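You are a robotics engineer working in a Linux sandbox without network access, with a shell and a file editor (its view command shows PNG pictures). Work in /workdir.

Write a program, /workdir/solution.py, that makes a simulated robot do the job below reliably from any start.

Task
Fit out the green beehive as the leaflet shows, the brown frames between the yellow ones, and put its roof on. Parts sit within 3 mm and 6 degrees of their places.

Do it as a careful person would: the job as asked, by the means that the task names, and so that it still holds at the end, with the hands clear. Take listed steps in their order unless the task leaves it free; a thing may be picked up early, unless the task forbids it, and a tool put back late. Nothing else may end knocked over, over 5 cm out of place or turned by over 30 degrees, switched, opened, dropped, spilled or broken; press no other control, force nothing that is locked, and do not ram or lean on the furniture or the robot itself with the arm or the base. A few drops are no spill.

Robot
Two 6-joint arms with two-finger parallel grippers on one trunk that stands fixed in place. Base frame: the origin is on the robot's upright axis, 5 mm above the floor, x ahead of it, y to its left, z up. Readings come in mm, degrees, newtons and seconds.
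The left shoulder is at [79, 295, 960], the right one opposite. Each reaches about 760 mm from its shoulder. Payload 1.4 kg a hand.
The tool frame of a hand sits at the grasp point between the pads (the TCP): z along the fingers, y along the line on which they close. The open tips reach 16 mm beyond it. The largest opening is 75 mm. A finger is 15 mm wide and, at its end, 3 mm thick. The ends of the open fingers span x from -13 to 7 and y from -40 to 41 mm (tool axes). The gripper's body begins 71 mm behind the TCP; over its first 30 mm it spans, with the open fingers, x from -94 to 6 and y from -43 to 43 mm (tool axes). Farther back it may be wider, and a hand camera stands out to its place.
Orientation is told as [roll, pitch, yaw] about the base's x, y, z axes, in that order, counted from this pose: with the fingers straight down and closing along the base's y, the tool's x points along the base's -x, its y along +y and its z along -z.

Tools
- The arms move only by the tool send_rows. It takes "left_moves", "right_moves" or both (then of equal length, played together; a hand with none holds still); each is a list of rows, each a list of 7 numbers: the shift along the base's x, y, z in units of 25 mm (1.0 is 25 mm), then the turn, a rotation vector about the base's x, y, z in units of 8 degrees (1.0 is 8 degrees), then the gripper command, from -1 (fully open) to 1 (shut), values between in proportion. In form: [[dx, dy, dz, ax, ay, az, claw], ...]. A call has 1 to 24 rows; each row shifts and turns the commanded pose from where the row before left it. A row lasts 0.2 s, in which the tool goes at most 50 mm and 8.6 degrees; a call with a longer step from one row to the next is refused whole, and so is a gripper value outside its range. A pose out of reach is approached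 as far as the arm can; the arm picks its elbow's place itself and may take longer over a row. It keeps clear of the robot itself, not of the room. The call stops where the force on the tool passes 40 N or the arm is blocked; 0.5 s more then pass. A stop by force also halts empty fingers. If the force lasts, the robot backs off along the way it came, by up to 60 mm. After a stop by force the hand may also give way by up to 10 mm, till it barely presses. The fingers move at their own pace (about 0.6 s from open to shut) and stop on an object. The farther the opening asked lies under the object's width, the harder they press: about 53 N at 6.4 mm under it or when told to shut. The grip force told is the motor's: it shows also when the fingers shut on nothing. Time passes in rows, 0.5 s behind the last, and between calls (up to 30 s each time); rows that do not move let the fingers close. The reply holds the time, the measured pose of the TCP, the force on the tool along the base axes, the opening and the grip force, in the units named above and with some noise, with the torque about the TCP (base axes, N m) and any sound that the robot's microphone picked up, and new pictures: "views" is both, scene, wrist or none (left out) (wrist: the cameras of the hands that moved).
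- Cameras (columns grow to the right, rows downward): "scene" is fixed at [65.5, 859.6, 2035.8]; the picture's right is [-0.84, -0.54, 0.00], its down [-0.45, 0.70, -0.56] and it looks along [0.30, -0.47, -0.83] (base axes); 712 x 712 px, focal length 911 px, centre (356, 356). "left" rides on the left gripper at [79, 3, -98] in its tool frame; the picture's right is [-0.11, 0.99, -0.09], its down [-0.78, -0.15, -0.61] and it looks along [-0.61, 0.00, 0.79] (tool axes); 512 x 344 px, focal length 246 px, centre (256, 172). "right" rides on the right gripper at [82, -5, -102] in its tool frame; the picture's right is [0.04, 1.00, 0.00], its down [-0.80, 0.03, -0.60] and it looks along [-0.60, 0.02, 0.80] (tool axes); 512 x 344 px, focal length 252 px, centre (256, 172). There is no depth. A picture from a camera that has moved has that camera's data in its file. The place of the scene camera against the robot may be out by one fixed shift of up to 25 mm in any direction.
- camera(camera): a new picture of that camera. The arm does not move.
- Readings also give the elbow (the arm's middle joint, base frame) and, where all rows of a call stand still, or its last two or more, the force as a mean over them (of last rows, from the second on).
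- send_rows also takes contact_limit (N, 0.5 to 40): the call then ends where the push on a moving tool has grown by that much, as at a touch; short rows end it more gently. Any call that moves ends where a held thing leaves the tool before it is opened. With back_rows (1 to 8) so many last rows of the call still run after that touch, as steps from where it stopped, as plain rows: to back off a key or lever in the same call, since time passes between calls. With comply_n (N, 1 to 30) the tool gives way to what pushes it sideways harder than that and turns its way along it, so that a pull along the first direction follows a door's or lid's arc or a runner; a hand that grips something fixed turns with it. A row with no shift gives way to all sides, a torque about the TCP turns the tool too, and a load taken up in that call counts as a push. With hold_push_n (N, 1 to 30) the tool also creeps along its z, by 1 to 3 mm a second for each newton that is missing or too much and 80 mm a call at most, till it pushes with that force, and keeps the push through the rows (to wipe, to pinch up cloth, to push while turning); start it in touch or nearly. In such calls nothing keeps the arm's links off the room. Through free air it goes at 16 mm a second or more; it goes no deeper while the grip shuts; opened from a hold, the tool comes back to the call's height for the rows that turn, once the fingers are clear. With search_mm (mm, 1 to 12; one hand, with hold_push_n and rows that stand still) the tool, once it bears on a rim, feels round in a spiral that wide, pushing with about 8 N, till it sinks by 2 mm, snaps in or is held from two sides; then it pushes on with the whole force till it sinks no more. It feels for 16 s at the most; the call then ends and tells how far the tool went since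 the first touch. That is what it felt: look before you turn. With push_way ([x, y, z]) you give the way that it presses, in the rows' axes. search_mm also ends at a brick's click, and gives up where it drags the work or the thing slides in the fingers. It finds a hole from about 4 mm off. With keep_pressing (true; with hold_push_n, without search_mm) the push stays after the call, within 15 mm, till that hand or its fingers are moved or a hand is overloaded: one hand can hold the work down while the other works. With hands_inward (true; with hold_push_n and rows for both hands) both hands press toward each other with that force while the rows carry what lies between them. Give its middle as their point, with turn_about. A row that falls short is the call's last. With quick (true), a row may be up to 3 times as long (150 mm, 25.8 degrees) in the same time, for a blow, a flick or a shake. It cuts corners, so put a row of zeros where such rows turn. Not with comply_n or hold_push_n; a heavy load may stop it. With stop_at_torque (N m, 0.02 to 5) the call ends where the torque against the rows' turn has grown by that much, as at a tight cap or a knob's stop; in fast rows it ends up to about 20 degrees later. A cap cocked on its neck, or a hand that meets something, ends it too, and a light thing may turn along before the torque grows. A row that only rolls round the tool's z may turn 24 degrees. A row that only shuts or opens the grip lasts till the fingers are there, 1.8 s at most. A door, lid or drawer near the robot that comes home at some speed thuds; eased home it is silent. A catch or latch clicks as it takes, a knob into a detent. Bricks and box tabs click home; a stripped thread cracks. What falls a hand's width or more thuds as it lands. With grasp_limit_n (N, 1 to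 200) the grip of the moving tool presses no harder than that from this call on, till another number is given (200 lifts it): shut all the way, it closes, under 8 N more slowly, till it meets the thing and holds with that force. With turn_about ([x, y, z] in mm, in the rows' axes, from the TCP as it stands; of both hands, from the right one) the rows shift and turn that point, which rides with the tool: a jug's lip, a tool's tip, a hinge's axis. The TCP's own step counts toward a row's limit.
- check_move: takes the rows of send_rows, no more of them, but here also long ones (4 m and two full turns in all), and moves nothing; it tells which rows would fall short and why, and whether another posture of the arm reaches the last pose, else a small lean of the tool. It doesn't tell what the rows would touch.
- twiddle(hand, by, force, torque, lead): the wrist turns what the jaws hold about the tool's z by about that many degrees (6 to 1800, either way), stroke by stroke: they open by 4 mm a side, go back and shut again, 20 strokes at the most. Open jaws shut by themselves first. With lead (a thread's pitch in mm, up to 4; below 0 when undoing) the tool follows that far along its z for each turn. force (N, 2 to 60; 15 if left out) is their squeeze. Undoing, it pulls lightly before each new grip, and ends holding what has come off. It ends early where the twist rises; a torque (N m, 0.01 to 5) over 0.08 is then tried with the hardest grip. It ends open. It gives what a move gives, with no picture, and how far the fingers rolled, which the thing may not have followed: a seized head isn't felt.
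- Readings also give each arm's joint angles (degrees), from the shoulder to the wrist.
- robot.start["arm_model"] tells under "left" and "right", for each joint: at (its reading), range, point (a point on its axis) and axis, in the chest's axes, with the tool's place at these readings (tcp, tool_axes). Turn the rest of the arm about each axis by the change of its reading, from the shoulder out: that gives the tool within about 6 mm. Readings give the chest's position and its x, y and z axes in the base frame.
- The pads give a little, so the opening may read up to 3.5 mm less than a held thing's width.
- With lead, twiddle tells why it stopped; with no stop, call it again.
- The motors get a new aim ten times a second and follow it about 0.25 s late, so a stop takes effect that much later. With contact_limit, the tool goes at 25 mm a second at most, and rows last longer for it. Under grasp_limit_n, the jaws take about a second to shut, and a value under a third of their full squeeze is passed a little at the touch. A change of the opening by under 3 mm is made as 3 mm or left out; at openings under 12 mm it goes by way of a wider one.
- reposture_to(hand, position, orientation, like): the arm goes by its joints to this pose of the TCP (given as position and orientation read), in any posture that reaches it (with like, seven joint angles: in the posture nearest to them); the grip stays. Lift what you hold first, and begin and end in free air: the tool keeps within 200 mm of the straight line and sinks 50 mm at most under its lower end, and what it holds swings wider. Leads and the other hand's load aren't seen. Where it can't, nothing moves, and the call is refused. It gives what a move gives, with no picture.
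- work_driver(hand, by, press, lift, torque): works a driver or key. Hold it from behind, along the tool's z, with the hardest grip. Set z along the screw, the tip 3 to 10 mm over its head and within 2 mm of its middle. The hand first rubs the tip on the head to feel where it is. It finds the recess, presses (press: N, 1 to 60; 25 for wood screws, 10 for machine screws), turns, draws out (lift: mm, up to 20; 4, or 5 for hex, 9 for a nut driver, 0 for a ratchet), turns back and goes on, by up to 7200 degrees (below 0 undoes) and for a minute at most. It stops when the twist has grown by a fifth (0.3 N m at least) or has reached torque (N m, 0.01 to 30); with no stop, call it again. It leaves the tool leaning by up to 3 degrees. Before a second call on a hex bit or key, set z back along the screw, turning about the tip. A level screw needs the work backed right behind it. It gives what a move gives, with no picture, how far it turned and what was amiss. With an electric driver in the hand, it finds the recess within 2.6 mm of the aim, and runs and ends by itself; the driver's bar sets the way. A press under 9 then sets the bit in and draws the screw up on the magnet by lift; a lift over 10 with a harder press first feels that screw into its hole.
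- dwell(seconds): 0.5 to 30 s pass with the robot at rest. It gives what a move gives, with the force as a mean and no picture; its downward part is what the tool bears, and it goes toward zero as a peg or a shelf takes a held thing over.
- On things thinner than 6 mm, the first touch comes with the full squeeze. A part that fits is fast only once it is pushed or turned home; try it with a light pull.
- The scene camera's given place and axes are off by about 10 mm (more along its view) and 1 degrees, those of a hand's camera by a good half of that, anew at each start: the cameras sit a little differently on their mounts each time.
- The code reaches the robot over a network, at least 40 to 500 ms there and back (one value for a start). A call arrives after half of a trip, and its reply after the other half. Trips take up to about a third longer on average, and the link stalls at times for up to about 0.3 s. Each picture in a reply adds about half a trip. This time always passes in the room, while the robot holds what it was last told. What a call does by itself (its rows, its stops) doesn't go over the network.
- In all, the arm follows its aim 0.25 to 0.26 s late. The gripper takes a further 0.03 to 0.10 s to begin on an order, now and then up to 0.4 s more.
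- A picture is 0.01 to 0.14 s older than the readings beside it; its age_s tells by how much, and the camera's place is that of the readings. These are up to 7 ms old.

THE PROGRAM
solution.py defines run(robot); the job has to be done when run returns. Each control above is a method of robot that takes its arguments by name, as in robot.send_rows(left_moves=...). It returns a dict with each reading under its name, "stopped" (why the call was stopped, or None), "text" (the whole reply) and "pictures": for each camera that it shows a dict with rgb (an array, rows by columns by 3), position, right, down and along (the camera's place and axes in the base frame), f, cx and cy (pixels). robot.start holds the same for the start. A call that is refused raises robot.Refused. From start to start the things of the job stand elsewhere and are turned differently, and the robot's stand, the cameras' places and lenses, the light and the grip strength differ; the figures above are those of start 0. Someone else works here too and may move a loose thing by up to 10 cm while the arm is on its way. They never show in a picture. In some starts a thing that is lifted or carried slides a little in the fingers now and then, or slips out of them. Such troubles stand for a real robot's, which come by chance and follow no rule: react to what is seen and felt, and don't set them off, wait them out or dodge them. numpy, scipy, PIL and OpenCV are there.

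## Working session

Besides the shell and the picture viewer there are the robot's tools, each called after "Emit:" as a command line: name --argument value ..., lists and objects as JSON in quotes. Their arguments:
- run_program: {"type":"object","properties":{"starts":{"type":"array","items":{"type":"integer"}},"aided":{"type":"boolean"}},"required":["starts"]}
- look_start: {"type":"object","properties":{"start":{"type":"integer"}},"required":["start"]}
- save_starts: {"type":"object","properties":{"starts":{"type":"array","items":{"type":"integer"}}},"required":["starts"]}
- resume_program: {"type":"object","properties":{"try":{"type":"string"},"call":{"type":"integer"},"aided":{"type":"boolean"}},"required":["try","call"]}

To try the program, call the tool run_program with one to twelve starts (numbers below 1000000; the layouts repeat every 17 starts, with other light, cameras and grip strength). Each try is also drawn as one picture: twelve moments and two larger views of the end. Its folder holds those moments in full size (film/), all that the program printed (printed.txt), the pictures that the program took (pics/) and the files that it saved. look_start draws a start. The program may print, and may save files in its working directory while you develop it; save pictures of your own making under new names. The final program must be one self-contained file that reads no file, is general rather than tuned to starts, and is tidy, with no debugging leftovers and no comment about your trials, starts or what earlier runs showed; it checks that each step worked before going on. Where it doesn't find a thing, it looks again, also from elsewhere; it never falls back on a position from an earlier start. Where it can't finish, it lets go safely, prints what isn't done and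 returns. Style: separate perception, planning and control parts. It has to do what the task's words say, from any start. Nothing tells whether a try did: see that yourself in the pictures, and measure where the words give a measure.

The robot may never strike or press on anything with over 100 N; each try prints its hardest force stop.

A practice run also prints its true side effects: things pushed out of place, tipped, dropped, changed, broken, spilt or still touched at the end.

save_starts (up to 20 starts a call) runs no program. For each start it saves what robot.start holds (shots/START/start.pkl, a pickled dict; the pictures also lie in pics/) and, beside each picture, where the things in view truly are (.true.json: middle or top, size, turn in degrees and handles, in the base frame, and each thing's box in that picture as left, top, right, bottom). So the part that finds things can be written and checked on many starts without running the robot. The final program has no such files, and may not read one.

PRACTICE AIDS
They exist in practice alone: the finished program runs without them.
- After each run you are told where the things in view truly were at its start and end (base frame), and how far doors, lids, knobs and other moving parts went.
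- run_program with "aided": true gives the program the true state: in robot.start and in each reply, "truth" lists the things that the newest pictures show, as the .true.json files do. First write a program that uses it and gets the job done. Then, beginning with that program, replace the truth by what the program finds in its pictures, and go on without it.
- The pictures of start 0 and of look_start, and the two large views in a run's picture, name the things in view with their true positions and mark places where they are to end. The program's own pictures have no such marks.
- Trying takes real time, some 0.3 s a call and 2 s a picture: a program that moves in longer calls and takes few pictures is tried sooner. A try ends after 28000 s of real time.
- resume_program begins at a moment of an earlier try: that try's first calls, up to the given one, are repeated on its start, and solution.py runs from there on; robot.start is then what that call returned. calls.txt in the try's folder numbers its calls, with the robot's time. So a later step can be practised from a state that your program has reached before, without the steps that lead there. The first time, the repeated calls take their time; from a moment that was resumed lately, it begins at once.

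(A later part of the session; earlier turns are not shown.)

```bash
cd /workdir; cat src/e_planning.py
```

```text
# ======================================================================================================
# Planning: room to move
# ======================================================================================================

LINK_BALL_COUNT = sum(len(balls) for balls in LINK_BALLS.values())
UPPER_ARM_COUNT = len(LINK_BALLS[1])
OUTWARD = np.array([[np.cos(angle), np.sin(angle), -0.45] for angle in np.arange(-40, 61, 20) * DEG])


class Room:
    """Tells how near an arm, with what it holds, comes to anything else.

    `poses` overrides where things are (None: nowhere). `load` is the held thing and its pose in the tool.
    In transit the other arm counts too, and the height over the table counts only in part, which keeps
    the way above things that somebody may have moved.
    """

    FAR = 40.0

    def __init__(self, world, arm, gap, load=None, poses=None, in_transit=False):
        self.arm, self.gap = arm, gap
        poses = {**{thing: thing.pose for thing in world.known()}, **(poses or {})}
        self.things = [(thing, inverse(pose)) for thing, pose in poses.items()
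                       if pose is not None and not (load and thing is load[0])]
        self.load = carry(load[1], load[0].skin) if load else None
        self.trunk = carry(world.base.pose, TRUNK)
        self.shoulder = carry(arm.foot.pose, np.outer((-60, -25, 5), Z))
        other = world.other(arm)
        self.other = other.balls(other.posture.joints, other.posture.gap) if in_transit else None
        self.height_share = 0.25 if in_transit else 1
        self.near_edge = world.table[:, 0].min() - 10
        # What stands behind the kit is unknown, so a leaning fence keeps the arm over the kit.
        self.fence = (np.vstack([world.table, (450, 600), (450, -600)]) @ OUTWARD[:, :2].T).max(0) + 70

    def from_things(self, points, radii):
        gaps = np.minimum(points[..., 2] * self.height_share, (self.fence - points @ OUTWARD.T).min(-1))
        gaps = np.minimum(gaps, outside(np.abs(points - self.trunk.mean(0)) - np.ptp(self.trunk, axis=0) / 2))
        gaps = np.minimum(gaps, self.FAR + radii)
        for thing, back in self.things:
            shape, local = thing.shape, carry(back, points) / thing.scale
            near = (np.abs(local - shape.middle) - (shape.bounds[1] - shape.middle)).max(-1) * thing.scale < gaps
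            gaps[near] = np.minimum(gaps[near], shape.distance(local[near]) * thing.scale)
        return gaps - radii

    def clearance(self, joints):
        """The least distance for each row of joint angles; bulky parts count as a little bigger."""
        middles, radii = self.arm.balls(joints, self.gap)
        bulky = radii > 13
        gaps = self.from_things(middles[:, UPPER_ARM_COUNT:], (radii + 4 * bulky)[UPPER_ARM_COUNT:]).min(1)
        hand = bulky & (np.arange(len(radii)) >= LINK_BALL_COUNT) | (np.arange(len(radii)) == LINK_BALL_COUNT)
        spots, sizes = middles[:, hand], radii[hand]
        if self.load is not None:
            load = carry(self.arm.frames(joints)[:, 6], self.load)
            gaps = np.minimum(gaps, self.from_things(load, 0).min(1))
            gaps = np.minimum(gaps, load[..., 0].mean(1) - self.near_edge)
            spots, sizes = np.concatenate([spots, load[:, ::4]], 1), np.r_[sizes, np.zeros(len(self.load[::4]))]
        own = np.concatenate([middles[:, :UPPER_ARM_COUNT], np.tile(self.shoulder, (len(joints), 1, 1))], 1)
        gaps = np.minimum(gaps, ball_gaps(spots, sizes, own, np.full(own.shape[1], 50)))
        if self.other is not None:
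            spots = np.concatenate([spots, middles[:, :LINK_BALL_COUNT]], 1)
            gaps = np.minimum(gaps, ball_gaps(spots, np.r_[sizes, radii[:LINK_BALL_COUNT]], *self.other))
        return gaps


def ball_gaps(middles, radii, other_middles, other_radii):
    squares = (middles ** 2).sum(-1)[..., None] + (other_middles ** 2).sum(-1)[..., None, :] \
        - 2 * middles @ other_middles.swapaxes(-1, -2)
    return (np.sqrt(np.abs(squares)) - radii[:, None] - other_radii).min((-1, -2))


def find_path(room, start, goal, random, margin):
    """Corners of a way through joint space that keeps the margin, except close to its ends; or None."""
    levers = np.array([550, 550, 400, 260, 200, 140])
    at_ends = np.minimum(room.clearance(np.array([start, goal])), margin) - 2

    def free_part(first, last):
        steps = np.linspace(first, last, int(length((last - first) * levers) / 20) + 2)
        needed = (at_ends + margin ** 2 / 5000 * length((steps[:, None] - [start, goal]) * levers)).min(1)
        return steps[np.logical_and.accumulate(room.clearance(steps) >= np.minimum(needed, margin))]

    def joins(first, last):
        steps = free_part(first, last)
        return len(steps) > 0 and np.allclose(steps[-1], last)

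    def nearest(tree, joints):
        return min(tree, key=lambda branch: length((branch[-1] - joints) * levers))

    def shortened(corners):
        last = next((i for i in range(len(corners) - 1, 1, -1) if joins(corners[0], corners[i])), 1)
        return corners if len(corners) == 1 else [corners[0]] + shortened(corners[last:])

    if joins(start, goal):
        return [start, goal]
    trees = [[start]], [[goal]]
    for attempt in range(300):
        spread = min(0.06 + 0.008 * attempt, 0.6)
        target = start + (goal - start) * random.random() + spread * (random.normal(size=6) - (0, 0.7, 0.7, 0, 0, 0))
        target = np.clip(target, JOINT_LOW + 4 * DEG, JOINT_HIGH - 4 * DEG)
        side = attempt % 2
        branch = nearest(trees[side], target)
        steps = free_part(branch[-1], target)
        if len(steps) > 1:
            trees[side].append(branch + [steps[-1]])
            halves = [trees[side][-1], nearest(trees[1 - side], steps[-1])]
            if joins(steps[-1], halves[1][-1]):
                return shortened(halves[side] + halves[1 - side][::-1])
    return None


def short_of_end(corners, distance):
    """The way as far as where the tool comes within `distance` of its end; only its start if that is near."""
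    end = link_frames(corners[-1])[6, :3, 3]
    for index in reversed(range(len(corners) - 1)):
        steps = np.linspace(corners[index], corners[index + 1], 40)
        far = steps[length(link_frames(steps)[:, 6, :3, 3] - end) > distance]
        if len(far):
            return corners[:index + 1] + [far[-1]] * bool(length(far[-1] - far[0]) > 8 * DEG)
    return corners[:1]


# ======================================================================================================
# Planning: the leaflet's steps
# ======================================================================================================

@dataclass
class Gate:
    """A narrow opening that a part enters at `distance` before its place.

    The section that enters lies `depth` behind the part's leading face. It has `play` to either side
    along the two axes across the way, and is best aimed `aside` by so much where a wall will guide it.
    """
    distance: float
    play: tuple
    depth: float = 0.0
    aside: tuple = (0, 0)


def ear_gates(depth):
    """A part that hangs by two ears passes the rim of the box, and then two pairs of spacers."""
    return Gate(23.5, (4, 1.3), depth), Gate(6.7, (1.1, 4), depth)


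@dataclass(eq=False)
class Seat:
    """Where a part belongs on its host, and the straight way in, which is `depth` long."""
    part: str
    host: str
    place: tuple
    depth: float
    gates: tuple
    way_out: tuple = (0, 0, 1)

    def pose(self, world):
        host = world[self.host]
        return host.pose @ placed(np.multiply(self.place, host.scale))

    def pose_for(self, part, world):
        """The seat's pose at the heading that is nearest to the part's."""
        return max(self.pose(world) @ HANDLING[self.part].turns, key=lambda pose: pose[:3, 0] @ part.pose[:3, 0])

    def holds(self, part, world):
        """Whether the part sits in this seat, well within what the task allows."""
        miss = inverse(self.pose_for(part, world)) @ part.pose
        middle = part.shape.middle * part.scale
        turn = twist_of(miss)[3:] * (1, 1, HANDLING[self.part].headings < 3)
        return length(carry(miss, middle[None])[0] - middle) < 2.6 and length(turn) < 5 * DEG

    def exit(self, world):
        """From its place to where the part is clear of its host."""
        host = world[self.host]
        return host.pose[:3, :3] @ self.way_out * (self.depth * host.scale + 18)


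SLIDE_GATES = (Gate(38, (0.9, 1.2), aside=(0, 0.5)),)
FRAME_GATES = (Gate(92.2, (6, 5)), *ear_gates(92.2))
SEATS = [
    Seat('landing board', 'hive', (ENTRANCE_X, FRONT - 26, 8), 32.3, (Gate(32.3, (0.85, 0.8)),), (0, -1, 0)),
    Seat('entrance slide', 'hive', (ENTRANCE_X, FRONT - 2.7, 21), 38, SLIDE_GATES),
    Seat('vent slide', 'hive', (VENT_X, FRONT - 2.7, 21), 38, SLIDE_GATES),
    Seat('feeder', 'hive', (79.3, 0, 49), 93.5, (Gate(86, (4, 6)), Gate(70, (4, 3.8)), *ear_gates(70))),
    Seat('float', 'feeder', (0, 0, 3), 90, (Gate(80.7, (2.1, 2.5)),)),
    Seat('excluder', 'hive', (40.3, 0, 15.5), 127, (Gate(103.5, (5, 1.4)), *ear_gates(103.5))),
    Seat('brood frame', 'hive', (-21.9, 0, 26.8), 115.7, FRAME_GATES),
    Seat('brood frame', 'hive', (-56, 0, 26.8), 115.7, FRAME_GATES),
    Seat('honey frame', 'hive', (12.2, 0, 26.8), 115.7, FRAME_GATES),
    Seat('honey frame', 'hive', (-90, 0, 26.8), 115.7, FRAME_GATES),
    Seat('crown board', 'hive', (0, 0, 135), 7.5, (Gate(7.5, (1.1, 1.1)),)),
    Seat('feed bung', 'crown board', FEED_HOLE + (-1,), 8, (Gate(8, (0.7, 0.7)),)),
    Seat('cell plug', 'crown board', CELL_HOLE + (-1,), 8, (Gate(8, (0.7, 0.7)),)),
    Seat('roof', 'hive', (0, 0, 130), 30, (Gate(12.5, (2.4, 2.4)),)),
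]


# ======================================================================================================
# Planning: grasps and regrasps
# ======================================================================================================

@dataclass
class Pinch:
    """A place at which the pads can hold a part, the line on which they close, and the width there."""
    point: tuple
    across: np.ndarray
    width: float
    cost: float = 0.0


@dataclass
class Handling:
    """How a part can be held, at how many headings it is alike, its newtons, and whether it stands safely."""
    pinches: list
    headings: int
    weight: float
    stands: bool = True

    @property
    def turns(self):
        return turned(2, np.arange(self.headings) * 2 * np.pi / self.headings)


def bar_pinches(top, width):
    return [Pinch((0, y, top - 4.5), X, width, abs(y) / 25) for y in (0, -22, 22, -45, 45)] \
        + [Pinch((0, y, top - 6.8), Z, 13.6, 6) for y in (-58, 58)]


SLIDE_PINCHES = [Pinch((0, -14, 52), X, 13.4), Pinch((0, 0, 51), X, 40, 1.5), Pinch((0, 0, 12), X, 40, 1.5),
                 Pinch((0, 0, 9), Y, 4.1, 0.5), Pinch((0, -10, 53), Y, 23.9, 0.5)]
HANDLING = {
    'landing board': Handling([Pinch((0, -21, 17.5), X, 29.2), Pinch((0, -21.2, 16), Y, 9.6, 1)], 1, 0.2),
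    'entrance slide': Handling(SLIDE_PINCHES, 1, 0.15, stands=False),
    'vent slide': Handling(SLIDE_PINCHES, 1, 0.15, stands=False),
    'feeder': Handling([Pinch((22.2, y, 72), X, 2, abs(y) / 30) for y in (-15, 0, 15)], 2, 0.5),
    'float': Handling([Pinch((0, 0, 67), turned(2, angle * DEG)[:3, 0], 11.8) for angle in range(0, 180, 15)], 2, 0.15),
    'excluder': Handling(bar_pinches(117, 12.3), 2, 0.4, stands=False),
    'brood frame': Handling(bar_pinches(106, 18), 2, 0.5, stands=False),
    'honey frame': Handling(bar_pinches(106, 18), 2, 0.5, stands=False),
    'crown board': Handling([Pinch((0, 0, 19.5), X, 43.5), Pinch((0, 0, 19.5), Y, 15.3)], 1, 1),
    'feed bung': Handling([Pinch((0, 0, 19), X, 39.3)], 24, 0.15),
    'cell plug': Handling([Pinch((0, 0, 19), X, 30.5)], 24, 0.1),
    'roof': Handling([Pinch((x, 0, 52.5), Y, 16, x / 10) for x in (0, 15)], 2, 2),
}


@dataclass
class Grip:
    """A hand at a part: the tool's pose in the part's frame, and the width between the pads."""
    arm: ArmModel
    tool: np.ndarray
    width: float
    cost: float = 0.0

    def balls(self):
        """The open hand in the part's frame, with room to spare."""
        balls = gripper_balls(self.width + 12, self.arm.camera_mount[:3, 3])
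        return carry(self.tool, balls[:, :3]), 1.4 * balls[:, 3]


@dataclass
class Move:
    """Take the part with `grip` and bring it to `pose`: into its seat, onto the table, or to the taker."""
    part: Thing
    grip: Grip
    pose: np.ndarray
    cost: float
    seat: Seat = None
    taker: Grip = None


def all_grips(arm, part):
    grips = []
    for pinch in HANDLING[part.name].pinches:
        for across in (pinch.across, -pinch.across):
            down = -Z if abs(across[2]) < 0.5 else Y
            upright = placed(np.multiply(pinch.point, part.scale), np.c_[np.cross(across, down), across, down])
            grips += [Grip(arm, tool, pinch.width * part.scale, pinch.cost)
                      for tool in upright @ turned(1, np.arange(-180, 180, 4) * DEG) @ placed(-PAD_MIDDLE)]
    balls = {width: gripper_balls(width + 6, arm.camera_mount[:3, 3]) for width in {grip.width for grip in grips}}
    return [grip for grip in grips if (part.shape.distance(carry(grip.tool, balls[grip.width][:, :3]) / part.scale)
                                       * part.scale > balls[grip.width][:, 3]).all()]


def backed_off(tools, distance=45, rising=1.0):
    """Where open fingers are after they have left a part backward and upward, along their pads."""
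    up = Z - tools[..., :3, 1] * tools[..., 2:3, 1]
    return placed(distance * unit(rising * up - 0.8 * tools[..., :3, 2])) @ tools


def posture_cost(joints):
    room = joint_room(joints) / DEG
    return np.where(room > 3, np.maximum(0, 16 - room) ** 2 / 50, np.inf)


def cost_of(option):
    return option.cost


def varied(grips, spacing, count):
    """The cheapest grips of each arm, without those that are much like a cheaper one."""
    chosen = {grip.arm: [] for grip in grips}
    for grip in sorted(grips, key=cost_of):
        if len(chosen[grip.arm]) < count and all(np.abs((other.tool - grip.tool) / (1, 1, 1, 50)).max() > spacing
                                                 for other in chosen[grip.arm]):
            chosen[grip.arm].append(grip)
    return sum(chosen.values(), [])


class Planner:
    """Chooses the hand and the grip for a part, and a regrasp where no one grip will do."""

    REGRASP_COST = 5.0
    SET_DOWN = 30 * Z

    def __init__(self, world):
        self.world = world
        self.random = np.random.default_rng(0)

    def next_move(self, parts, seat):
        """The best Move toward the seat for one of the parts, or None."""
        givers = {part: self._givers(part) for part in parts}
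        moves = [move for part in parts for move in self._into_seat(givers[part], part, seat)]
        if min(map(cost_of, moves), default=np.inf) > self.REGRASP_COST + 4:
            part = min(parts, key=lambda part: min(map(cost_of, givers[part]), default=np.inf))
            grips = [grip for arm in self.world.arms.values() for grip in all_grips(arm, part)]
            givers, last = varied(givers[part], 0.15, 40), self._into_seat(grips, part, seat)
            moves += self._regrasps(part, givers, last)
            moves = moves or self._regrasps(part, givers, self._regrasps(part, varied(grips, 0.4, 90), last))
        return min(moves, key=cost_of, default=None)

    def lift(self, part):
        """The way that frees a part from what it rests in."""
        for seat in SEATS:
            if seat.part == part.name and part.parent is self.world[seat.host]:
                return seat.exit(self.world)
        low = carry(part.pose, part.skin)[:, 2].min()
        tops = [carry(host.pose, host.corners)[:, 2].max() for host in part.stack[1:]]
        return Z * max(max(tops, default=0) - low + 16, 40)

    def opening(self, grip, part):
        """The gap at which the fingers have the most room, beside the part and beside its neighbours."""
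        joints = grip.arm.joints_for(np.array([backed_off(part.pose @ grip.tool, way) for way in (0, 12, 30)]))
        gaps = np.minimum(grip.width + np.array([5, 8, 12, 16, 22]), FULL_GAP)
        return max(gaps, key=lambda gap: min((gap - grip.width) / 2, 1 + np.nanmin(
            Room(self.world, grip.arm, gap, poses={part: None}).clearance(joints), initial=Room.FAR)))

    def viewpoints(self, arm, spot, count=3):
        """High postures from which the arm's camera sees the spot, each from another side."""
        load = self.world.held_by(arm)
        room = Room(self.world, arm, arm.posture.gap, load and (load, load.local_pose), in_transit=True)
        eyes = spot + self.random.normal(size=(1500, 3)) * (130, 130, 30) + (-60, 0, 0)
        eyes[:, 2] += 370 - spot[2]
        along = unit(spot - eyes)
        right = unit(np.cross(along, self.random.normal(size=eyes.shape) * (0.5, 1, 0) + X))
        cameras = placed(eyes, np.stack([-right, np.cross(right, along), along], -1)) @ turned(0, -16 * DEG)
        joints = arm.joints_for(cameras @ inverse(arm.camera_mount))
        good = joint_room(joints) > 5 * DEG
        good[good] = room.clearance(joints[good]) > 35
        scene = [(thing, thing.pose) for thing in self.world.known() if thing is not load]
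        depths, chosen = cast_rays(spot + 20 * Z, -along, scene)[0], []
        worth = good * along[:, 2] ** 2 * np.where(depths > 1e3, 1, 0.3)
        while len(chosen) < count and worth.max() > 0:
            chosen.append(joints[worth.argmax()])
            worth *= np.minimum(length(along - along[worth.argmax()]) / 0.8, 1)
        return chosen

    def _rate(self, grips, part, pose, way_out):
        """For each grip: the cost of moving the part between `pose` and `way_out`, and its best heading."""
        turns = HANDLING[part.name].turns
        tools = pose @ turns[:, None] @ np.array([grip.tool for grip in grips])
        costs = np.full(tools.shape[:2], np.inf)
        for arm, width in {(grip.arm, grip.width) for grip in grips}:
            some = np.array([grip.arm is arm and grip.width == width for grip in grips])
            costs[:, some] = self._rate_tools(arm, width, tools[:, some].reshape(-1, 4, 4), part,
                                              way_out).reshape(len(turns), -1)
        return [(grip, grip.cost + cost, turn) for grip, cost, turn in zip(grips, costs.min(0), turns[costs.argmin(0)])
                if np.isfinite(cost)]

    def _rate_tools(self, arm, width, tools, part, way_out):
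        shares = np.linspace(0, 1, 2 + int(length(way_out) / 45))
        joints = arm.joints_for(np.concatenate([placed(shares[:, None, None] * way_out) @ tools, [backed_off(tools)]]))
        costs = posture_cost(joints).max(0)
        some = np.isfinite(costs)
        if some.any():
            room = Room(self.world, arm, width + 3, poses={part: None})
            gaps = room.clearance(joints[:, some].reshape(-1, 6)).reshape(len(joints), -1)
            costs[some] += np.where(gaps.min(0) > -0.3, np.maximum(0, 6 - gaps.min(0)) ** 2 / 8, np.inf) \
                + np.maximum(0, 15 - gaps[-2:].min(0)) / 8
        looking_down = -(tools @ arm.camera_mount)[:, 2, 2]
        return costs + 2 * (0.8 - np.minimum(looking_down, 0.8)) ** 2

    def _givers(self, part):
        """The grips with which the part can be taken from where it is."""
        if isinstance(part.parent, ArmModel):
            return [Grip(part.parent, inverse(part.local_pose), part.parent.posture.gap + 1)]
        grips = [grip for arm in self.world.arms.values() for grip in all_grips(arm, part)]
        return [replace(grip, tool=turn @ grip.tool, cost=cost)
                for grip, cost, turn in self._rate(grips, part, part.pose, self.lift(part))]

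    def _into_seat(self, grips, part, seat):
        pose = seat.pose(self.world)
        return [Move(part, grip, pose @ turn, cost, seat)
                for grip, cost, turn in grips and self._rate(grips, part, pose, seat.exit(self.world))]

    def _regrasps(self, part, givers, next_moves):
        """Moves of the givers after which one of the next moves can begin."""
        handling, moves = HANDLING[part.name], []
        takers = varied([replace(move.grip, cost=move.cost) for move in next_moves], 0.15, 3 + 36 // handling.headings)
        takers = [replace(grip, tool=turn @ grip.tool) for grip in takers for turn in handling.turns]
        if givers and takers:
            moves = self._by_table(part, givers, takers) if handling.stands else []
            moves = moves or [move for arm in self.world.arms.values() for move in self._by_hand(
                part, [grip for grip in givers if grip.arm is arm], [grip for grip in takers if grip.arm is not arm])]
        return moves

    @staticmethod
    def _reach(grips, poses):
        """The cost of the arm's posture for each pose of a part (rows) and each grip (columns)."""
        return np.transpose([grip.cost + posture_cost(grip.arm.joints_for(poses @ grip.tool)) for grip in grips])

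    def free_places(self, part):
        """Upright poses on the table that are clear of everything else, and how cramped each is."""
        world = self.world
        spots = grid(*(np.arange(low, high, 30) for low, high in WORK_AREA.T), [0])
        poses = placed(spots)[:, None] @ turned(2, np.arange(0, 360, 20) * DEG)
        poses = self.random.permutation(poses.reshape(-1, 4, 4))
        outline = grid(*np.linspace(*part.shape.bounds[:, :2], 7).T, [3]) * part.scale
        sides = unit(np.roll(world.table, -1, 0) - world.table) @ [[0, -1], [1, 0]]
        overhang = (carry(poses, part.corners)[..., :2] @ sides.T - (world.table * sides).sum(1)).max((1, 2))
        poses, overhang = poses[overhang < 0.3 * part.shape.radius], overhang[overhang < 0.3 * part.shape.radius]
        gaps = np.full(len(poses), 60.0)
        for thing in set(world.known()) - {part}:
            local = carry(inverse(thing.middle_pose) @ poses, outline)
            gaps = np.minimum(gaps, outside(np.abs(local) - np.ptp(thing.corners, axis=0) / 2).min(1))
        return poses[gaps > 18][:2500], ((60 - gaps) / 30 + np.maximum(overhang, 0) / 20)[gaps > 18][:2500]

    def _by_table(self, part, givers, takers):
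        """Regrasps for which the part is set down."""
        poses, cramped = self.free_places(part)
        rough, moves = cramped + sum(self._reach(grips, poses).min(1) for grips in (givers, takers)), []
        for tried, i in enumerate(np.argsort(rough)[:min(60, np.isfinite(rough).sum())]):
            taking = [cost for _, cost, _ in self._rate(takers, part, poses[i], self.SET_DOWN)]
            moves += [Move(part, grip, poses[i] @ turn, cost + min(taking) + cramped[i] + self.REGRASP_COST)
                      for grip, cost, turn in taking and self._rate(givers, part, poses[i], self.SET_DOWN)]
            if moves and tried > 8:
                break
        return moves

    def _by_hand(self, part, givers, takers):
        """Hand-overs in the free air between the arms."""
        if not givers or not takers:
            return []
        draws = self.random.normal(size=(1500, 6)) * (35, 50, 45, 0.7, 0.7, 0) + (375, 0, 230, 0, 0, 0)
        poses = moved(draws) @ turned(2, self.random.uniform(0, 2 * np.pi, len(draws))) @ placed(-part.shape.middle)
        taking, moves = self._reach(takers, poses) + (length(draws[:, 3:]) + (draws[:, 2] - 200) / 80)[:, None], []
        hands = [taker.balls() for taker in takers]
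        for giver, giving in zip(givers, self._reach(givers, poses).T):
            apart = np.array([ball_gaps(*giver.balls(), *hand) for hand in hands])
            costs = giving[:, None] + taking + np.where(apart > 2, np.maximum(0, 15 - apart) / 3, np.inf)
            for i in np.argsort(costs.min(1))[:5]:
                taker = takers[costs[i].argmin()]
                if np.isfinite(costs[i].min()) and self._can_meet(part, poses[i], (giver, taker)):
                    moves.append(Move(part, giver, poses[i], costs[i].min() + self.REGRASP_COST, taker=taker))
                    break
        return moves

    def _can_meet(self, part, pose, grips):
        arms = []
        for grip in grips:
            joints = grip.arm.joints_for(np.array([backed_off(pose @ grip.tool, way, 0) for way in (0, 70)]))
            room = Room(self.world, grip.arm, grip.width + 12, (part, inverse(grip.tool)))
            if joint_room(joints).min() < 5 * DEG or room.clearance(joints).min() < 25:
                return False
            arms.append(grip.arm.balls(joints[0], grip.width + 12))
        return all(ball_gaps(middles[:LINK_BALL_COUNT], radii[:LINK_BALL_COUNT], *other) > 25
                   for (middles, radii), other in (arms, arms[::-1]))
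```

```bash
cd /workdir; cat src/g_control.py
```

```text
# ======================================================================================================
# Control
# ======================================================================================================

ROW_UNITS = np.array([25.0] * 3 + [8 * DEG] * 3)
MOST_ROWS = 24


class Setback(Exception):
    """Something did not go as planned, so the step has to be looked at anew."""


class Servo:
    """Learns where the soft, rubbing joints of an arm come to rest against their command."""

    STIFFNESS = np.array([80, 80, 80, 10, 10, 10]) * 1e3  # N mm for a radian
    SCATTER = np.array([0.12, 0.2, 0.2, 0.2, 0.18, 0.18]) * DEG

    def __init__(self):
        self.belief = Belief()
        self.lag = self.belief.add(np.full(6, 0.12 * DEG), np.array([0.27, 0.8, 0.65, 0.65, 0.45, 0.4]) * DEG)
        self.sag = self.belief.add(np.full(6, 0.15 * DEG), np.array([-0.05, 0.35, -0.25, 0.1, 0.05, 0]) * DEG)
        self.weight = self.belief.add([0])
        self.load_middle = np.zeros(3)

    def bear(self, weight, middle=(0, 0, 0)):
        self.belief.fade(self.weight, 0, (0.7 * weight) ** 2)
        self.belief.mean[self.weight], self.load_middle = weight, np.asarray(middle, float)

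    def _slopes(self, joints, ways):
        frames = link_frames(joints)
        spot = carry(frames[6], self.load_middle[None])[0]
        return np.c_[-np.diag(ways), np.eye(6), joint_twists(frames) @ np.r_[-Z, np.cross(Z, spot)] / self.STIFFNESS]

    def aim(self, joints, ways):
        """The command that brings the joints, turning in these ways, to these angles."""
        return joints - self._slopes(joints, ways) @ self.belief.mean

    def learn(self, before, joints, aim, ways):
        """Takes in where a move through free air has ended."""
        belief = self.belief
        belief.fade(self.sag, 1, np.eye(6) * min(length(joints - before), 1) * (0.06 * DEG) ** 2)
        went = (np.abs(joints - before) > DEG) & (ways != 0)
        slopes = self._slopes(joints, ways)[went]
        belief.observe(slopes, (joints - aim)[went] - slopes @ belief.mean, self.SCATTER[went], gate=30)


def eased(shares):
    return shares ** 2 * (3 - 2 * shares)


def paced(corners):
    """One set of joint angles for each row along a way, slow near its corners."""
    rows = []
    for first, last in zip(corners, corners[1:]):
        tools = link_frames(np.linspace(first, last, 9))[:, 6]
        steps = twist_of(inverse(tools[:-1]) @ tools[1:])
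        count = 8 * max(length(steps[:, :3]).max() / 28, length(steps[:, 3:]).max() / (5 * DEG))
        shares = np.linspace(0, 1, 3 + int(max(count, np.abs(last - first).max() / (6 * DEG))))[1:, None]
        rows += list(first + (last - first) * eased(shares))
    return np.array(rows)


class Hand:
    """Moves one arm and its gripper, and keeps the world's postures up to date."""

    def __init__(self, robot, world, arm):
        self.robot, self.world, self.arm, self.name = robot, world, arm, arm.hand
        self.servo = Servo()
        self.command, self.claw = read_tool(robot.start, self.name), -1.0
        arm.take_posture(Posture(read_joints(robot.start, self.name), FULL_GAP))
        arm.trust_reading()
        arm.camera_mount = inverse(placed(SHOULDERS[self.name]) @ self.command) \
            @ read_camera(robot.start['pictures'][self.name])

    @property
    def joints(self):
        return self.arm.posture.joints

    @property
    def gap(self):
        return self.arm.posture.gap

    def _read(self, reply):
        for name, arm in self.world.arms.items():
            joints = read_joints(reply, name)
            play = np.clip(arm.posture.play - (joints[0] - arm.posture.joints[0]) / arm.PLAY, -1, 1)
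            arm.take_posture(Posture(joints, reply[name + '_finger_gap'], play))

    def _rows(self, aims):
        poses = [self.command]
        for pose in link_frames(np.clip(aims, JOINT_LOW - 4 * DEG * (np.arange(6) == 2), JOINT_HIGH))[:, 6]:
            step = twist_of(inverse(poses[-1]) @ pose) / ROW_UNITS
            poses += list(between(poses[-1], pose, 2 + int(max(length(step[:3]) / 1.9, length(step[3:]))))[1:])
        poses = np.array(poses)
        turns = Rotation.from_matrix(poses[1:, :3, :3] @ poses[:-1, :3, :3].swapaxes(1, 2)).as_rotvec()
        steps = np.c_[np.diff(poses[:, :3, 3], axis=0), turns] / ROW_UNITS
        return np.c_[steps, np.full(len(steps), self.claw)], poses[1:]

    def _send(self, aims):
        rows, poses = self._rows(np.vstack([aims, aims[-1]]))
        for some in np.array_split(np.arange(len(rows)), -(-len(rows) // MOST_ROWS)):
            reply = self.robot.send_rows(**{self.name + '_moves': rows[some].tolist()})
            self.command = moved(twist_of(poses[some[-1]]))
            self._read(reply)
            if reply['stopped'] or any('out of reach' in key for key in reply):
                self._start_afresh(reply)
                raise Setback(f"the {self.name} arm was stopped: {reply['stopped'] or 'out of reach'}")

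    def _start_afresh(self, reply):
        """After a stop the robot's commanded pose is unknown, so it is set to where the tool is."""
        self.command = read_tool(reply, self.name)
        with suppress(self.robot.Refused):
            self._read(self.robot.reposture_to(hand=self.name, position=reply[self.name + '_position'],
                                               orientation=reply[self.name + '_orientation']))

    def follow(self, path, urge=0.0):
        """Goes through rows of joint angles. Each joint is led ahead by what its friction takes."""
        if not np.isfinite(path).all():
            raise Setback(f'the {self.name} arm does not reach')
        aims, ways, marks = [], np.zeros(6), self.joints
        for joints in path:
            going = np.abs(joints - marks) > 0.5 * Servo.SCATTER
            ways, marks = np.where(going, np.sign(joints - marks), ways), np.where(going, joints, marks)
            aims.append(self.servo.aim(joints, ways) + ways * urge)
        self._send(np.array(aims))
        return aims[-1], ways

    def swing(self, corners):
        """Goes through free air by way of some postures."""
        before = self.joints
        aim, ways = self.follow(paced([before, *corners]))
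        self.servo.learn(before, self.joints, aim, ways)

    def glide(self, tool):
        """Goes straight to a tool pose."""
        step = twist_of(inverse(self.arm.pose) @ tool)
        shares = np.linspace(0, 1, 4 + int(max(length(step[:3]) / 9, length(step[3:]) / (3 * DEG))))[1:, None]
        self.follow(self.arm.joints_for(self.arm.pose @ moved(step * eased(shares))))

    def weave(self, shift, pivot, sway):
        """Shifts the tool slowly while it sways by a twist about `pivot`, so that nothing can wedge."""
        shares = np.linspace(0, 1, MOST_ROWS)[1:, None]
        swaying = pivot @ moved(np.sin(10 * np.pi * shares) * sway) @ inverse(pivot)
        self.follow(self.arm.joints_for(placed(shares * shift) @ swaying @ self.arm.pose))

    def settle(self, tool, points, gauge, nudges=5):
        """Nudges the tool till the points that ride on it are near enough to where `tool` has them.

        The rows of `gauge` turn a miss into shares of what is allowed. Joints move in jerks, so each
        nudge moves as few as will do.
        """
        choices, urge = grid(*[(0, 1)] * 6)[1:, None], np.zeros(6)
        for _ in range(nudges):
            before, spots = self.joints, carry(self.arm.pose, points)
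            misses = ((carry(tool, points) - spots) @ gauge.T).reshape(-1, 1)
            if np.abs(misses).max() < 1:
                return
            slopes = (self.arm.velocities(spots) @ gauge.T).reshape(6, -1).T * choices
            normal = slopes.swapaxes(1, 2) @ slopes
            turns = np.linalg.solve(normal + 3e-4 * np.trace(normal[-1]) * np.eye(6), slopes.swapaxes(1, 2) @ misses)
            left = ((slopes @ turns - misses) ** 2).sum((1, 2)) + ((slopes * 0.6 * Servo.SCATTER) ** 2).sum((1, 2))
            turn = turns[left.argmin(), :, 0]
            self.follow((before + np.sign(turn) * np.maximum(np.abs(turn), 0.6 * Servo.SCATTER))[None], urge)
            trace('nudge', self, before, turn, urge, np.abs(misses).max())
            stuck = np.abs(self.joints - before) < 0.3 * np.abs(turn)
            urge = np.where(stuck, urge + 0.5 * Servo.SCATTER, 0)

    def relax(self):
        """Stops pressing on whatever the hand touches."""
        self.follow(self.joints[None])

    def set_gap(self, gap):
        self.claw = float(np.clip(1 - 2 * gap / FULL_GAP, -1, 1))
        self.follow(np.tile(self.joints, (4, 1)))


class Insertion:
    """Brings a held part straight into its seat. Before each gate it lines the part up without touching.

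    Offsets are told from the seat, along the two axes across the way in and along the way out.
    """

    HOVER, STROKE, STEP = 5.0, 6.0, 32.0

    def __init__(self, hand, part, seat, watch):
        self.hand, self.part, self.seat, self.watch = hand, part, seat, watch
        self.own_axes = np.array([X, np.cross(seat.way_out, X), seat.way_out])
        self.random = np.random.default_rng()

    @property
    def goal(self):
        return self.seat.pose_for(self.part, self.hand.world)

    @property
    def axes(self):
        return self.own_axes @ self.seat.pose(self.hand.world)[:3, :3].T

    def offsets(self, points):
        return (carry(self.part.pose, points) - carry(self.goal, points)) @ self.axes.T

    def tool(self, left, aside=(0, 0)):
        return placed(np.r_[aside, left] @ self.axes) @ self.goal @ inverse(self.part.local_pose)

    def section(self, gate):
        """The corners, on the part, of the section that enters the gate."""
        heights = self.part.corners @ self.own_axes[2]
        return self.part.corners[heights < heights.mean()] + gate.depth * self.part.scale * self.own_axes[2]

    def run(self):
        for gate in self.seat.gates:
            self._enter(gate)
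        for beyond in (1.5, 4, 7):
            self._advance(-beyond)
            self.watch()
            trace('home', self, self.part.corners)
            if self.offsets(self.part.corners)[:, 2].max() < 2:
                return
        raise Setback(f'the {self.part.name} does not go home')

    def withdraw(self):
        way_out = self.seat.exit(self.hand.world)
        done = self.offsets(self.part.corners)[:, 2].min()
        self.hand.glide(placed(unit(way_out) * max(length(way_out) - done, 0)) @ self.hand.arm.pose)

    def _advance(self, left, aside=(0, 0)):
        start = self.offsets(self.part.corners)[:, 2].mean()
        for stop in np.linspace(start, left, 2 + int(max(start - left, 0) / self.STEP))[1:]:
            self.hand.glide(self.tool(stop, aside))
            if length(self.offsets(self.part.corners).mean(0) - (*aside, max(stop, 0))) > 7:
                trace('caught', self, self.part.corners)
                raise Setback(f'the {self.part.name} catches on something')

    def _enter(self, gate):
        """Each stroke that fails makes it less likely that the gate is where the stroke went."""
        distance, section = gate.distance * self.part.scale, self.section(gate)
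        places = self.random.standard_t(2, (300, 2)).clip(-6, 6) * 0.5 * min(gate.play)
        places, odds = np.vstack([(0, 0), places, -places]) + gate.aside, np.ones(601)

        def fitting(aims):
            return np.exp(-(((places - aims) / gate.play) ** 4).sum(-1))

        for _ in range(9):
            aim = places[(fitting(places[:, None]) @ odds - length(places - gate.aside)).argmax()]
            self._advance(distance + self.HOVER, aim)
            self.watch()
            trace(f'hover {distance:.1f} aim {aim.round(1)}', self, section)
            stroke, aim = self._line_up(section, distance, aim, gate.play)
            trace(f'lined {aim.round(1)}', self, section)
            self.hand.follow(self.hand.joints + np.linspace(0, stroke, 4)[1:])
            self.watch()
            offsets = self.offsets(section)
            trace('stroke', self, section)
            if offsets[:, 2].max() < distance - 2 and (np.abs(offsets[:, :2].mean(0)) < np.add(gate.play, 2.5)).all():
                return
            odds *= 1 - 0.75 * fitting(aim)
        raise Setback(f'the {self.part.name} does not go in')

    def _line_up(self, section, distance, aim, play):
        """Returns the turn of the joints that takes the section through the gate, and where it will enter."""
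        turn, drift = self._plain_stroke(carry(self.part.pose, section))
        across = np.c_[np.eye(2), drift]
        gauge = np.vstack([across / (0.4 * np.c_[play].T + 0.1), Z / 3]) @ self.axes
        self.hand.settle(self.tool(distance + self.HOVER, aim - self.HOVER * drift),
                         carry(self.part.local_pose, section), gauge, 9)
        offset = self.offsets(section).mean(0) - distance * Z
        return turn * (offset[2] + self.STROKE), across @ offset

    def _plain_stroke(self, spots):
        """The turn of as few joints as will move the spots a mm inward, and how far they drift meanwhile."""
        choices = grid(*[(0, 1)] * 6)[1:, None]
        slopes = (self.hand.arm.velocities(spots) @ self.axes.T).reshape(6, -1).T * choices
        wanted = np.tile(-Z, len(spots))[:, None]
        turns = np.linalg.solve(slopes.swapaxes(1, 2) @ slopes + 1e3 * np.eye(6), slopes.swapaxes(1, 2) @ wanted)
        stray = (slopes * np.tile([1, 1, 0], len(spots))[:, None] * Servo.SCATTER) ** 2
        best = (12 * ((slopes @ turns - wanted) ** 2).sum((1, 2)) + stray.sum((1, 2))
                + len(spots) * choices.sum((1, 2))).argmin()
        motion = (slopes[best] @ turns[best]).reshape(-1, 3).mean(0)
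        return turns[best, :, 0] / -motion[2], motion[:2] / -motion[2]
```

```bash
cd /workdir; cat src/h_job.py
```

```text
# ======================================================================================================
# The job
# ======================================================================================================

# Postures of the left arm; those of the right arm are their mirror images.
REST = np.array([45, 0, 100, 78, 0, 0]) * DEG
SURVEY = np.array([(38, 10, 90, 78, 0, 10), (8, 10, 90, 78, 0, -6), (-24, 10, 90, 84, 0, 0), (-42, 26, 66, 80, 6, 0),
                   (-14, 38, 52, 70, -8, -8), (-12, 38, 50, 80, -10, 70), (14, 38, 52, 70, 8, 8),
                   (24, 38, 50, 80, 12, -70), (-14, 38, 50, 80, 12, -60)]) * DEG


def mirrored(joints, arm):
    side = SIDES[arm.hand]
    return joints * (side, 1, 1, 1, side, side)


def trace(*args):
    pass


class Job:
    """Goes through the leaflet's steps."""

    ATTEMPTS = 6

    def __init__(self, robot):
        self.world = world = World()
        self.hands = {arm: Hand(robot, world, arm) for arm in world.arms.values()}
        self.eyes, self.planner = Eyes(robot, world), Planner(world)
        self.seated = {}

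    def run(self):
        self.survey()
        for seat in SEATS:
            if not self.accomplish(seat):
                print('Not done:', ', '.join(seat.part for seat in SEATS if seat not in self.seated))
                break
        for arm in self.hands:
            with suppress(Setback):
                self.park(arm)

    def accomplish(self, seat):
        for _ in range(self.ATTEMPTS):
            try:
                self.take_stock(seat)
                self.fit(seat)
                return True
            except Setback as setback:
                print(f'Setback: {setback}.')
                trace('SETBACK', setback)
        return False

    # ---- looking

    def survey(self):
        shots = []
        for arm, hand in self.hands.items():
            for index, joints in enumerate(mirrored(SURVEY, arm)):
                if index == 4:
                    arm.camera_mount = find_camera_mount(shots[-4:], arm.camera_mount)
                    hand.set_gap(4)
                hand.swing([joints])
                shots.append(self.eyes.shoot(arm.hand))
            hand.swing([mirrored(REST, arm)])
        inventory = Inventory(self.eyes.tracker)
        inventory.complete([self.eyes.develop(shot) for shot in shots + [self.eyes.shoot('scene')]])
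        self.world.note_table()
        trace('survey', inventory.missing())

    def candidates(self, seat):
        parts = [part for part in self.world.named(seat.part) if part not in self.seated.values()]
        return [part for part in parts if part.parent in self.hands] or parts

    def take_stock(self, seat):
        """Finds out what has become of the things that a step needs."""
        for arm, hand in self.hands.items():
            part = self.world.held_by(arm)
            if part and hand.gap < 1.2:
                hand.servo.bear(0)
                part.put(placed(-carry(part.pose, part.skin)[:, 2].min() * Z) @ part.pose, np.zeros(6))
                part.misses += 1
        for part in [self.world[seat.host]] + self.candidates(seat):
            for thing in reversed(part.stack):
                if thing.misses:
                    self.seek(thing)

    def seek(self, thing):
        """Looks from several sides for a thing that is not where it was."""
        world, pictures = self.world, [self.eyes.picture('scene')]
        for arm in sorted(self.hands, key=lambda arm: length(thing.middle - arm.foot.pose[:3, 3])):
            self.park(world.other(arm))
            for joints in self.planner.viewpoints(arm, thing.middle):
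                self.travel(arm, joints)
                pictures.append(self.eyes.picture(arm.hand))
            if self.eyes.find_again(thing, pictures):
                return
        raise Setback(f'the {thing.name} is lost')

    def confirm(self, arm, *things):
        """Looks with the arm's camera and makes sure that the things are about where they were."""
        places = {each: each.middle for thing in things for each in thing.stack}
        self.eyes.look(arm, list(places))
        for thing in things:
            if thing.misses or length(thing.middle - places[thing]) > 20:
                raise Setback(f'the {thing.name} is not where it was')

    # ---- moving

    def way(self, arm, joints):
        load = self.world.held_by(arm)
        room = Room(self.world, arm, arm.posture.gap, load and (load, load.local_pose), in_transit=True)
        for margin in (24, 15, 8) * bool(np.isfinite(joints).all()):
            corners = find_path(room, arm.posture.joints, joints, self.planner.random, margin)
            if corners:
                return corners
        raise Setback(f'no free way for the {arm.hand} arm')

    def travel(self, arm, joints):
        self.hands[arm].swing(self.way(arm, joints)[1:])

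    def approach(self, arm, tool):
        """Travels to a tool pose, with a stop short of it to see whether the table is still as it was."""
        goal = arm.joints_for(tool)
        self.eyes.check_table()
        corners = short_of_end(self.way(arm, goal), 110)
        if len(corners) > 1:
            places = {thing: thing.middle for thing in self.world.known() if thing.parent is None}
            self.hands[arm].swing(corners[1:])
            self.eyes.look(arm)
            self.eyes.check_table()
            for thing, place in places.items():
                if length(thing.middle - place) > 20:
                    raise Setback(f'the {thing.name} has been moved')
        self.travel(arm, goal)

    def park(self, arm):
        if length(arm.posture.joints - mirrored(REST, arm)) > 5 * DEG:
            self.travel(arm, mirrored(REST, arm))

    # ---- handling

    def fit(self, seat):
        parts = self.candidates(seat)
        for _ in range(5):
            move = self.planner.next_move(parts, seat)
            trace('move', move)
            if move is None:
                break
            part, arm = move.part, move.grip.arm
            parts = [part]
            self.park(self.world.other(arm))
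            if part.parent is not arm:
                self.pick(part, move.grip)
            if move.seat:
                return self.insert(part, move)
            if move.taker:
                self.hand_over(part, move)
            else:
                self.set_down(part, move)
        raise Setback(f'no way to bring the {seat.part} to its place')

    def take_hold(self, part, grip, rising):
        arm, hand = grip.arm, self.hands[grip.arm]
        gap = self.planner.opening(grip, part)
        pads = PAD_MIDDLE + grid((-8, 8), (-grip.width / 2, grip.width / 2), [0])
        hand.set_gap(gap)
        self.approach(arm, backed_off(part.pose @ grip.tool, 45 if rising else 70, rising))
        self.confirm(arm, part)
        for distance, slack in ((22, (3, 0.2 * (gap - grip.width), 5)), (0, (1.3, 0.8, 1.5))):
            hand.glide(backed_off(part.pose @ grip.tool, distance, rising))
            self.confirm(arm, part)
            tool = backed_off(part.pose @ grip.tool, distance, rising)
            hand.settle(tool, pads, tool[:3, :3].T / np.c_[slack].T)
        trace('before grasp', part, grip)
        hand.set_gap(0)
        if abs(hand.gap - grip.width + 1) > 4 or hand.gap < 1.2:
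            hand.set_gap(gap)
            hand.glide(backed_off(arm.pose, 45, rising))
            raise Setback(f'the {part.name} is not between the fingers')
        # The pads bring the part to their middle and turn it parallel to themselves.
        slid = twist_of(inverse(arm.pose) @ part.pose @ grip.tool) * (1, 0, 1, 0, 1, 0)
        part.put(arm.pose @ moved(slid) @ inverse(grip.tool), (1, 0.5, 1, 1, 1.5, 1), arm, arm.pose)
        hand.servo.bear(HANDLING[part.name].weight, carry(part.local_pose, part.shape.core[None])[0])

    def let_go(self, arm, part, host, rising=1):
        hand = self.hands[arm]
        gap = self.planner.opening(Grip(arm, inverse(part.pose) @ arm.pose, hand.gap), part)
        hand.servo.bear(0)
        hand.relax()
        hand.set_gap(gap)
        if part.parent is arm:
            part.put(part.pose, (1, 1, 1.5, 1, 1, 1), host, placed(part.middle))
        hand.glide(backed_off(arm.pose, 45 if rising else 70, rising))

    def pick(self, part, grip):
        arm, hand, lift, hosts = grip.arm, self.hands[grip.arm], self.planner.lift(part), part.stack[1:]
        self.take_hold(part, grip, 1)
        if 'slide' in part.name:
            hand.weave(lift, part.pose, (0, 1, 0, 0, 0, 2.5 * DEG))
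        else:
            hand.glide(placed(lift) @ arm.pose)
        for thing in hosts + [part]:
            thing.stir(1.5)
        self.confirm(arm, part)
        trace('lifted', part, grip)

    def bring(self, part, pose, *hosts):
        self.approach(part.parent, pose @ inverse(part.local_pose))
        part.stir(1)
        self.confirm(part.parent, part, *hosts)

    def insert(self, part, move):
        arm, seat, host = part.parent, move.seat, self.world[move.seat.host]

        def watch():
            part.stir(0.3)
            for thing in host.stack:
                thing.stir(0.2 if thing.parent else 0.6)
            self.confirm(arm, part, host.stack[-1])

        self.bring(part, placed(seat.exit(self.world)) @ move.pose, host.stack[-1])
        insertion = Insertion(self.hands[arm], part, seat, watch)
        try:
            insertion.run()
        except Setback:
            insertion.withdraw()
            raise
        self.let_go(arm, part, host)
        host.stack[-1].stir(0.6)
        self.eyes.look(arm, part.stack)
        trace('seated', part, seat, self.world)
        if not seat.holds(part, self.world):
            raise Setback(f'the {part.name} does not sit right')
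        self.seated[seat] = part

    def set_down(self, part, move):
        arm = part.parent
        self.bring(part, placed(Planner.SET_DOWN) @ move.pose)
        self.hands[arm].glide(placed(-2.5 * Z) @ move.pose @ inverse(part.local_pose))
        self.let_go(arm, part, None)
        self.confirm(arm, part)

    def hand_over(self, part, move):
        giver = part.parent
        self.bring(part, move.pose)
        self.take_hold(part, move.taker, 0)
        self.let_go(giver, part, None, 0)
        part.stir(1.5)
        self.confirm(move.taker.arm, part)


def run(robot):
    Job(robot).run()
```

```bash
cd /workdir; cp -r src bak/src_v2; cat dev/ed.py; cat build.py; cat dev/tr.py; cat dev/log.py; cat dev/st.py
```

```text
import glob
def rep(f,*pairs):
    p=glob.glob(f'/workdir/src/{f}_*.py')[0] if len(f)==1 else f
    s=open(p).read()
    for a,b in zip(pairs[::2],pairs[1::2]):
        assert s.count(a)==1,(s.count(a),a)
        s=s.replace(a,b)
    open(p,'w').write(s)
def span(f,a,b,new):
    p=glob.glob(f'/workdir/src/{f}_*.py')[0] if len(f)==1 else f
    s=open(p).read(); assert s.count(a)==1,(s.count(a),a)
    i=s.index(a); j=s.index(b,i) if b else len(s)
    open(p,'w').write(s[:i]+new+s[j:])
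import sys,glob
s=''.join(open(f).read() for f in sorted(glob.glob('/workdir/src/*.py')))
open('/workdir/dev/sol.py','w').write(s)
if len(sys.argv)>1:
    for f in sys.argv[1:]:
        if f!='final': s+='\n\n'+open('/workdir/dev/'+f+'.py').read()
    open('/workdir/solution.py','w').write(s)

_U = np.array([1, 1, 1, DEG, DEG, DEG])
_OUT = open('trace.txt', 'w', buffering=1)
def _p(*a): print(*a, file=_OUT)
def _f(v): return '[' + ' '.join(f'{x:.1f}' for x in np.ravel(v)) + ']'
def _miss(part, goal):
    m = placed(part.shape.middle * part.scale); return _f(twist_of(inverse(goal @ m) @ part.pose @ m) / _U)
def _now(): return round(next(c[2]['time'] for c in ROBOT.calls[::-1] if isinstance(c[2], dict) and 'time' in c[2]))
_W0 = _time.time()
def trace(what, *a):
    n = len(ROBOT.calls) - 1; tilt = lambda g: f"{g.arm.hand[0]}{np.degrees(np.arctan2(-g.tool[2,0],-g.tool[2,2])):.0f} w{g.width:.0f} {_f(carry(g.tool, PAD_MIDDLE[None]))}"
    if what == 'nudge': EVENTS.append((n, what, a[0].name, a[1], a[2], a[3], a[0].joints - a[1], a[4]))
    elif a and isinstance(a[0], Insertion):
        o = a[0].offsets(a[1]); t = twist_of(inverse(a[0].seat.pose(a[0].hand.world)) @ a[0].part.pose @ inverse(a[0].goal) @ a[0].seat.pose(a[0].hand.world))[3:] / DEG
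        EVENTS.append((n, what, SEATS.index(a[0].seat), o, t))
        _p(n, '   ', what, _f(o.mean(0)), _f(t), f'max {o[:, 2].max():.1f}', '' if 'lined' in what else LAST[0])
    elif what == 'move': m = a[0]; _p(n, 'MOVE', m and (m.part.name, tilt(m.grip), round(float(m.cost), 1), 'seat' if m.seat else tilt(m.taker) if m.taker else 'table'), 'cpu', round(_time.process_time()), 'sim', _now(), 'wall', round(_time.time() - _W0))
    elif what in ('before grasp', 'lifted'): _p(n, '  ', what, _f(twist_of(inverse(a[1].arm.pose) @ a[0].pose @ a[1].tool) / _U), 'gap', a[1].arm.posture.gap, LAST[0])
    elif what == 'seated': _p(n, '  SEATED', a[0].name, _miss(a[0], a[1].pose_for(a[0], a[2])), LAST[0])
    else: _p(n, what, *a)
    if what in ('move', 'SETBACK'): _dump()
LAST = ['']
_follow = Eyes._follow
def _logged_follow(self, picture, things, needed):
    before = pickle.dumps(state_of(self.world)); s = _follow(self, picture, things, needed)
    NOTES.append((len(ROBOT.calls) - 1, getattr(picture.carrier, 'hand', 'scene'), _zlib.compress(before, 1), self.world.belief.mean.copy()))
    LAST[0] = ' '.join(f'{t.name[:5]}:{u.share:.2f}/{u.expected:.0f}' for t, u in s.items() if t in needed or u.under(.5))
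    return s
Eyes._follow = _logged_follow
def state_of(W):
    ref = lambda p: None if p is None else p.hand if isinstance(p, ArmModel) else W.things.index(p)
    return dict(mean=W.belief.mean, cov=W.belief.cov[np.triu_indices(len(W.belief.mean))], things=[(t.name, ref(t.parent), t.anchor, t.misses) for t in W.things], table=W.table, scene=W.scene_camera.anchor,
                arms={h: (a.posture.joints, a.posture.gap, a.posture.play, a.camera_mount) for h, a in W.arms.items()})
import pickle, time as _time, traceback, zlib as _zlib
class _Logged:
    def __init__(s, robot):
        s.robot, s.start, s.Refused, s.calls = robot, robot.start, robot.Refused, [('start', {}, s.slim(robot.start))]
    @staticmethod
    def slim(r):
        r = dict(r); r['pictures'] = {c: {k: v for k, v in p.items() if k != 'rgb'} for c, p in (r.get('pictures') or {}).items()}; r['wall'] = _time.time(); return r
    def __getattr__(s, name):
        def call(**kw):
            try: r = getattr(s.robot, name)(**kw)
            except s.Refused as e:
                s.calls.append((name, kw, str(e))); print('REFUSED', name, e); raise
            s.calls.append((name, kw, s.slim(r)))
            if r.get('heard') or r.get('stopped'): trace('HEARD/STOPPED', r.get('heard'), r.get('stopped'))
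            if r.get('time', 0) > SIM_LIMIT: raise SystemError('sim limit')
            return r
        return call
class _Notes:
    def append(s, note):
        with open('notes.pkl', 'ab') as f: pickle.dump(note, f)
_run = run
NOTES, EVENTS, SIM_LIMIT = _Notes(), [], 2300
def _dump(): pickle.dump(dict(calls=ROBOT.calls, events=EVENTS), open('log.pkl', 'wb'))
def run(robot):
    global ROBOT
    np.set_printoptions(precision=2, suppress=True, linewidth=170)
    ROBOT = _Logged(robot)
    try: _run(ROBOT)
    except Exception: trace('CRASH', traceback.format_exc()); print(traceback.format_exc()[-300:])
    finally:
        _dump(); print('calls', len(ROBOT.calls), 'cpu', round(_time.process_time()), 'rss', __import__('resource').getrusage(0).ru_maxrss // 1000)
import sys,zlib,functools; sys.path.insert(0,'/workdir/dev')
from rp import *
@functools.cache
def load_run(run):
    d=glob.glob(f'/workdir/runs/{run}')[0]; L=pickle.load(open(d+'/log.pkl','rb')); notes={}
    files={c:sorted(glob.glob(f'{d}/pics/*_{c}.png'),key=lambda f:int(f.split('/')[-1].split('_')[0])) for c in('left','right','scene')}
    for _,_,r in L['calls']:
        if isinstance(r,dict):
            for c,p in r['pictures'].items(): p['file']=files[c].pop(0) if files[c] else None
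    with open(d+'/notes.pkl','rb') as f:
        while True:
            try: n=pickle.load(f)
            except EOFError: break
            notes[n[0]]=n
    return d,L['calls'],notes,L['events']
def world_from(st):
    W=World(); n=len(st['mean']); W.belief.mean=st['mean'].copy(); c=np.zeros((n,n)); c[np.triu_indices(n)]=st['cov']; W.belief.cov=c+c.T-np.diag(np.diag(c))
    for t,(name,p,a,m) in zip(W.things,st['things']): t.name,t.anchor,t.misses=name,a,m; t.parent=None if p is None else W.arms[p] if isinstance(p,str) else W.things[p]
    W.table=st['table']; W.scene_camera.anchor=st['scene']; W.scene_camera.parent=W.base
    for h,(j,g,p,m) in st['arms'].items(): W.arms[h].posture=Posture(j,g,p); W.arms[h].camera_mount=m
    return W
def picture_at(W,run,i):
    d,calls,notes,_=load_run(run); c,p=next(iter(with_rgb(d,i,calls[i][2])['pictures'].items()))
    E=Eyes.__new__(Eyes); E.world=W
    return E.develop({**p,'camera':c,'postures':{h:a.posture for h,a in W.arms.items()}})
def state(run,i,after=True):
    d,calls,notes,_=load_run(run); i=max(k for k in notes if k<=i); _,cam,st,mean=notes[i]
    W=world_from(pickle.loads(zlib.decompress(st))); pic=picture_at(W,run,i)
    if after: W.belief.mean=mean.copy()
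    return W,pic,calls[i][2].get('truth')
if __name__=='__main__':
    sc=float(sys.argv[1]); ims=[]
    for a in sys.argv[2:]:
        run,i=a.split(':'); W,pic,_=state(run.replace('_','_start'),int(i)); ims.append(overlay(W,pic,sc,mask=False))
    tile(ims,max(1,min(len(ims),int(1600/512/sc))),labels=sys.argv[2:])
```

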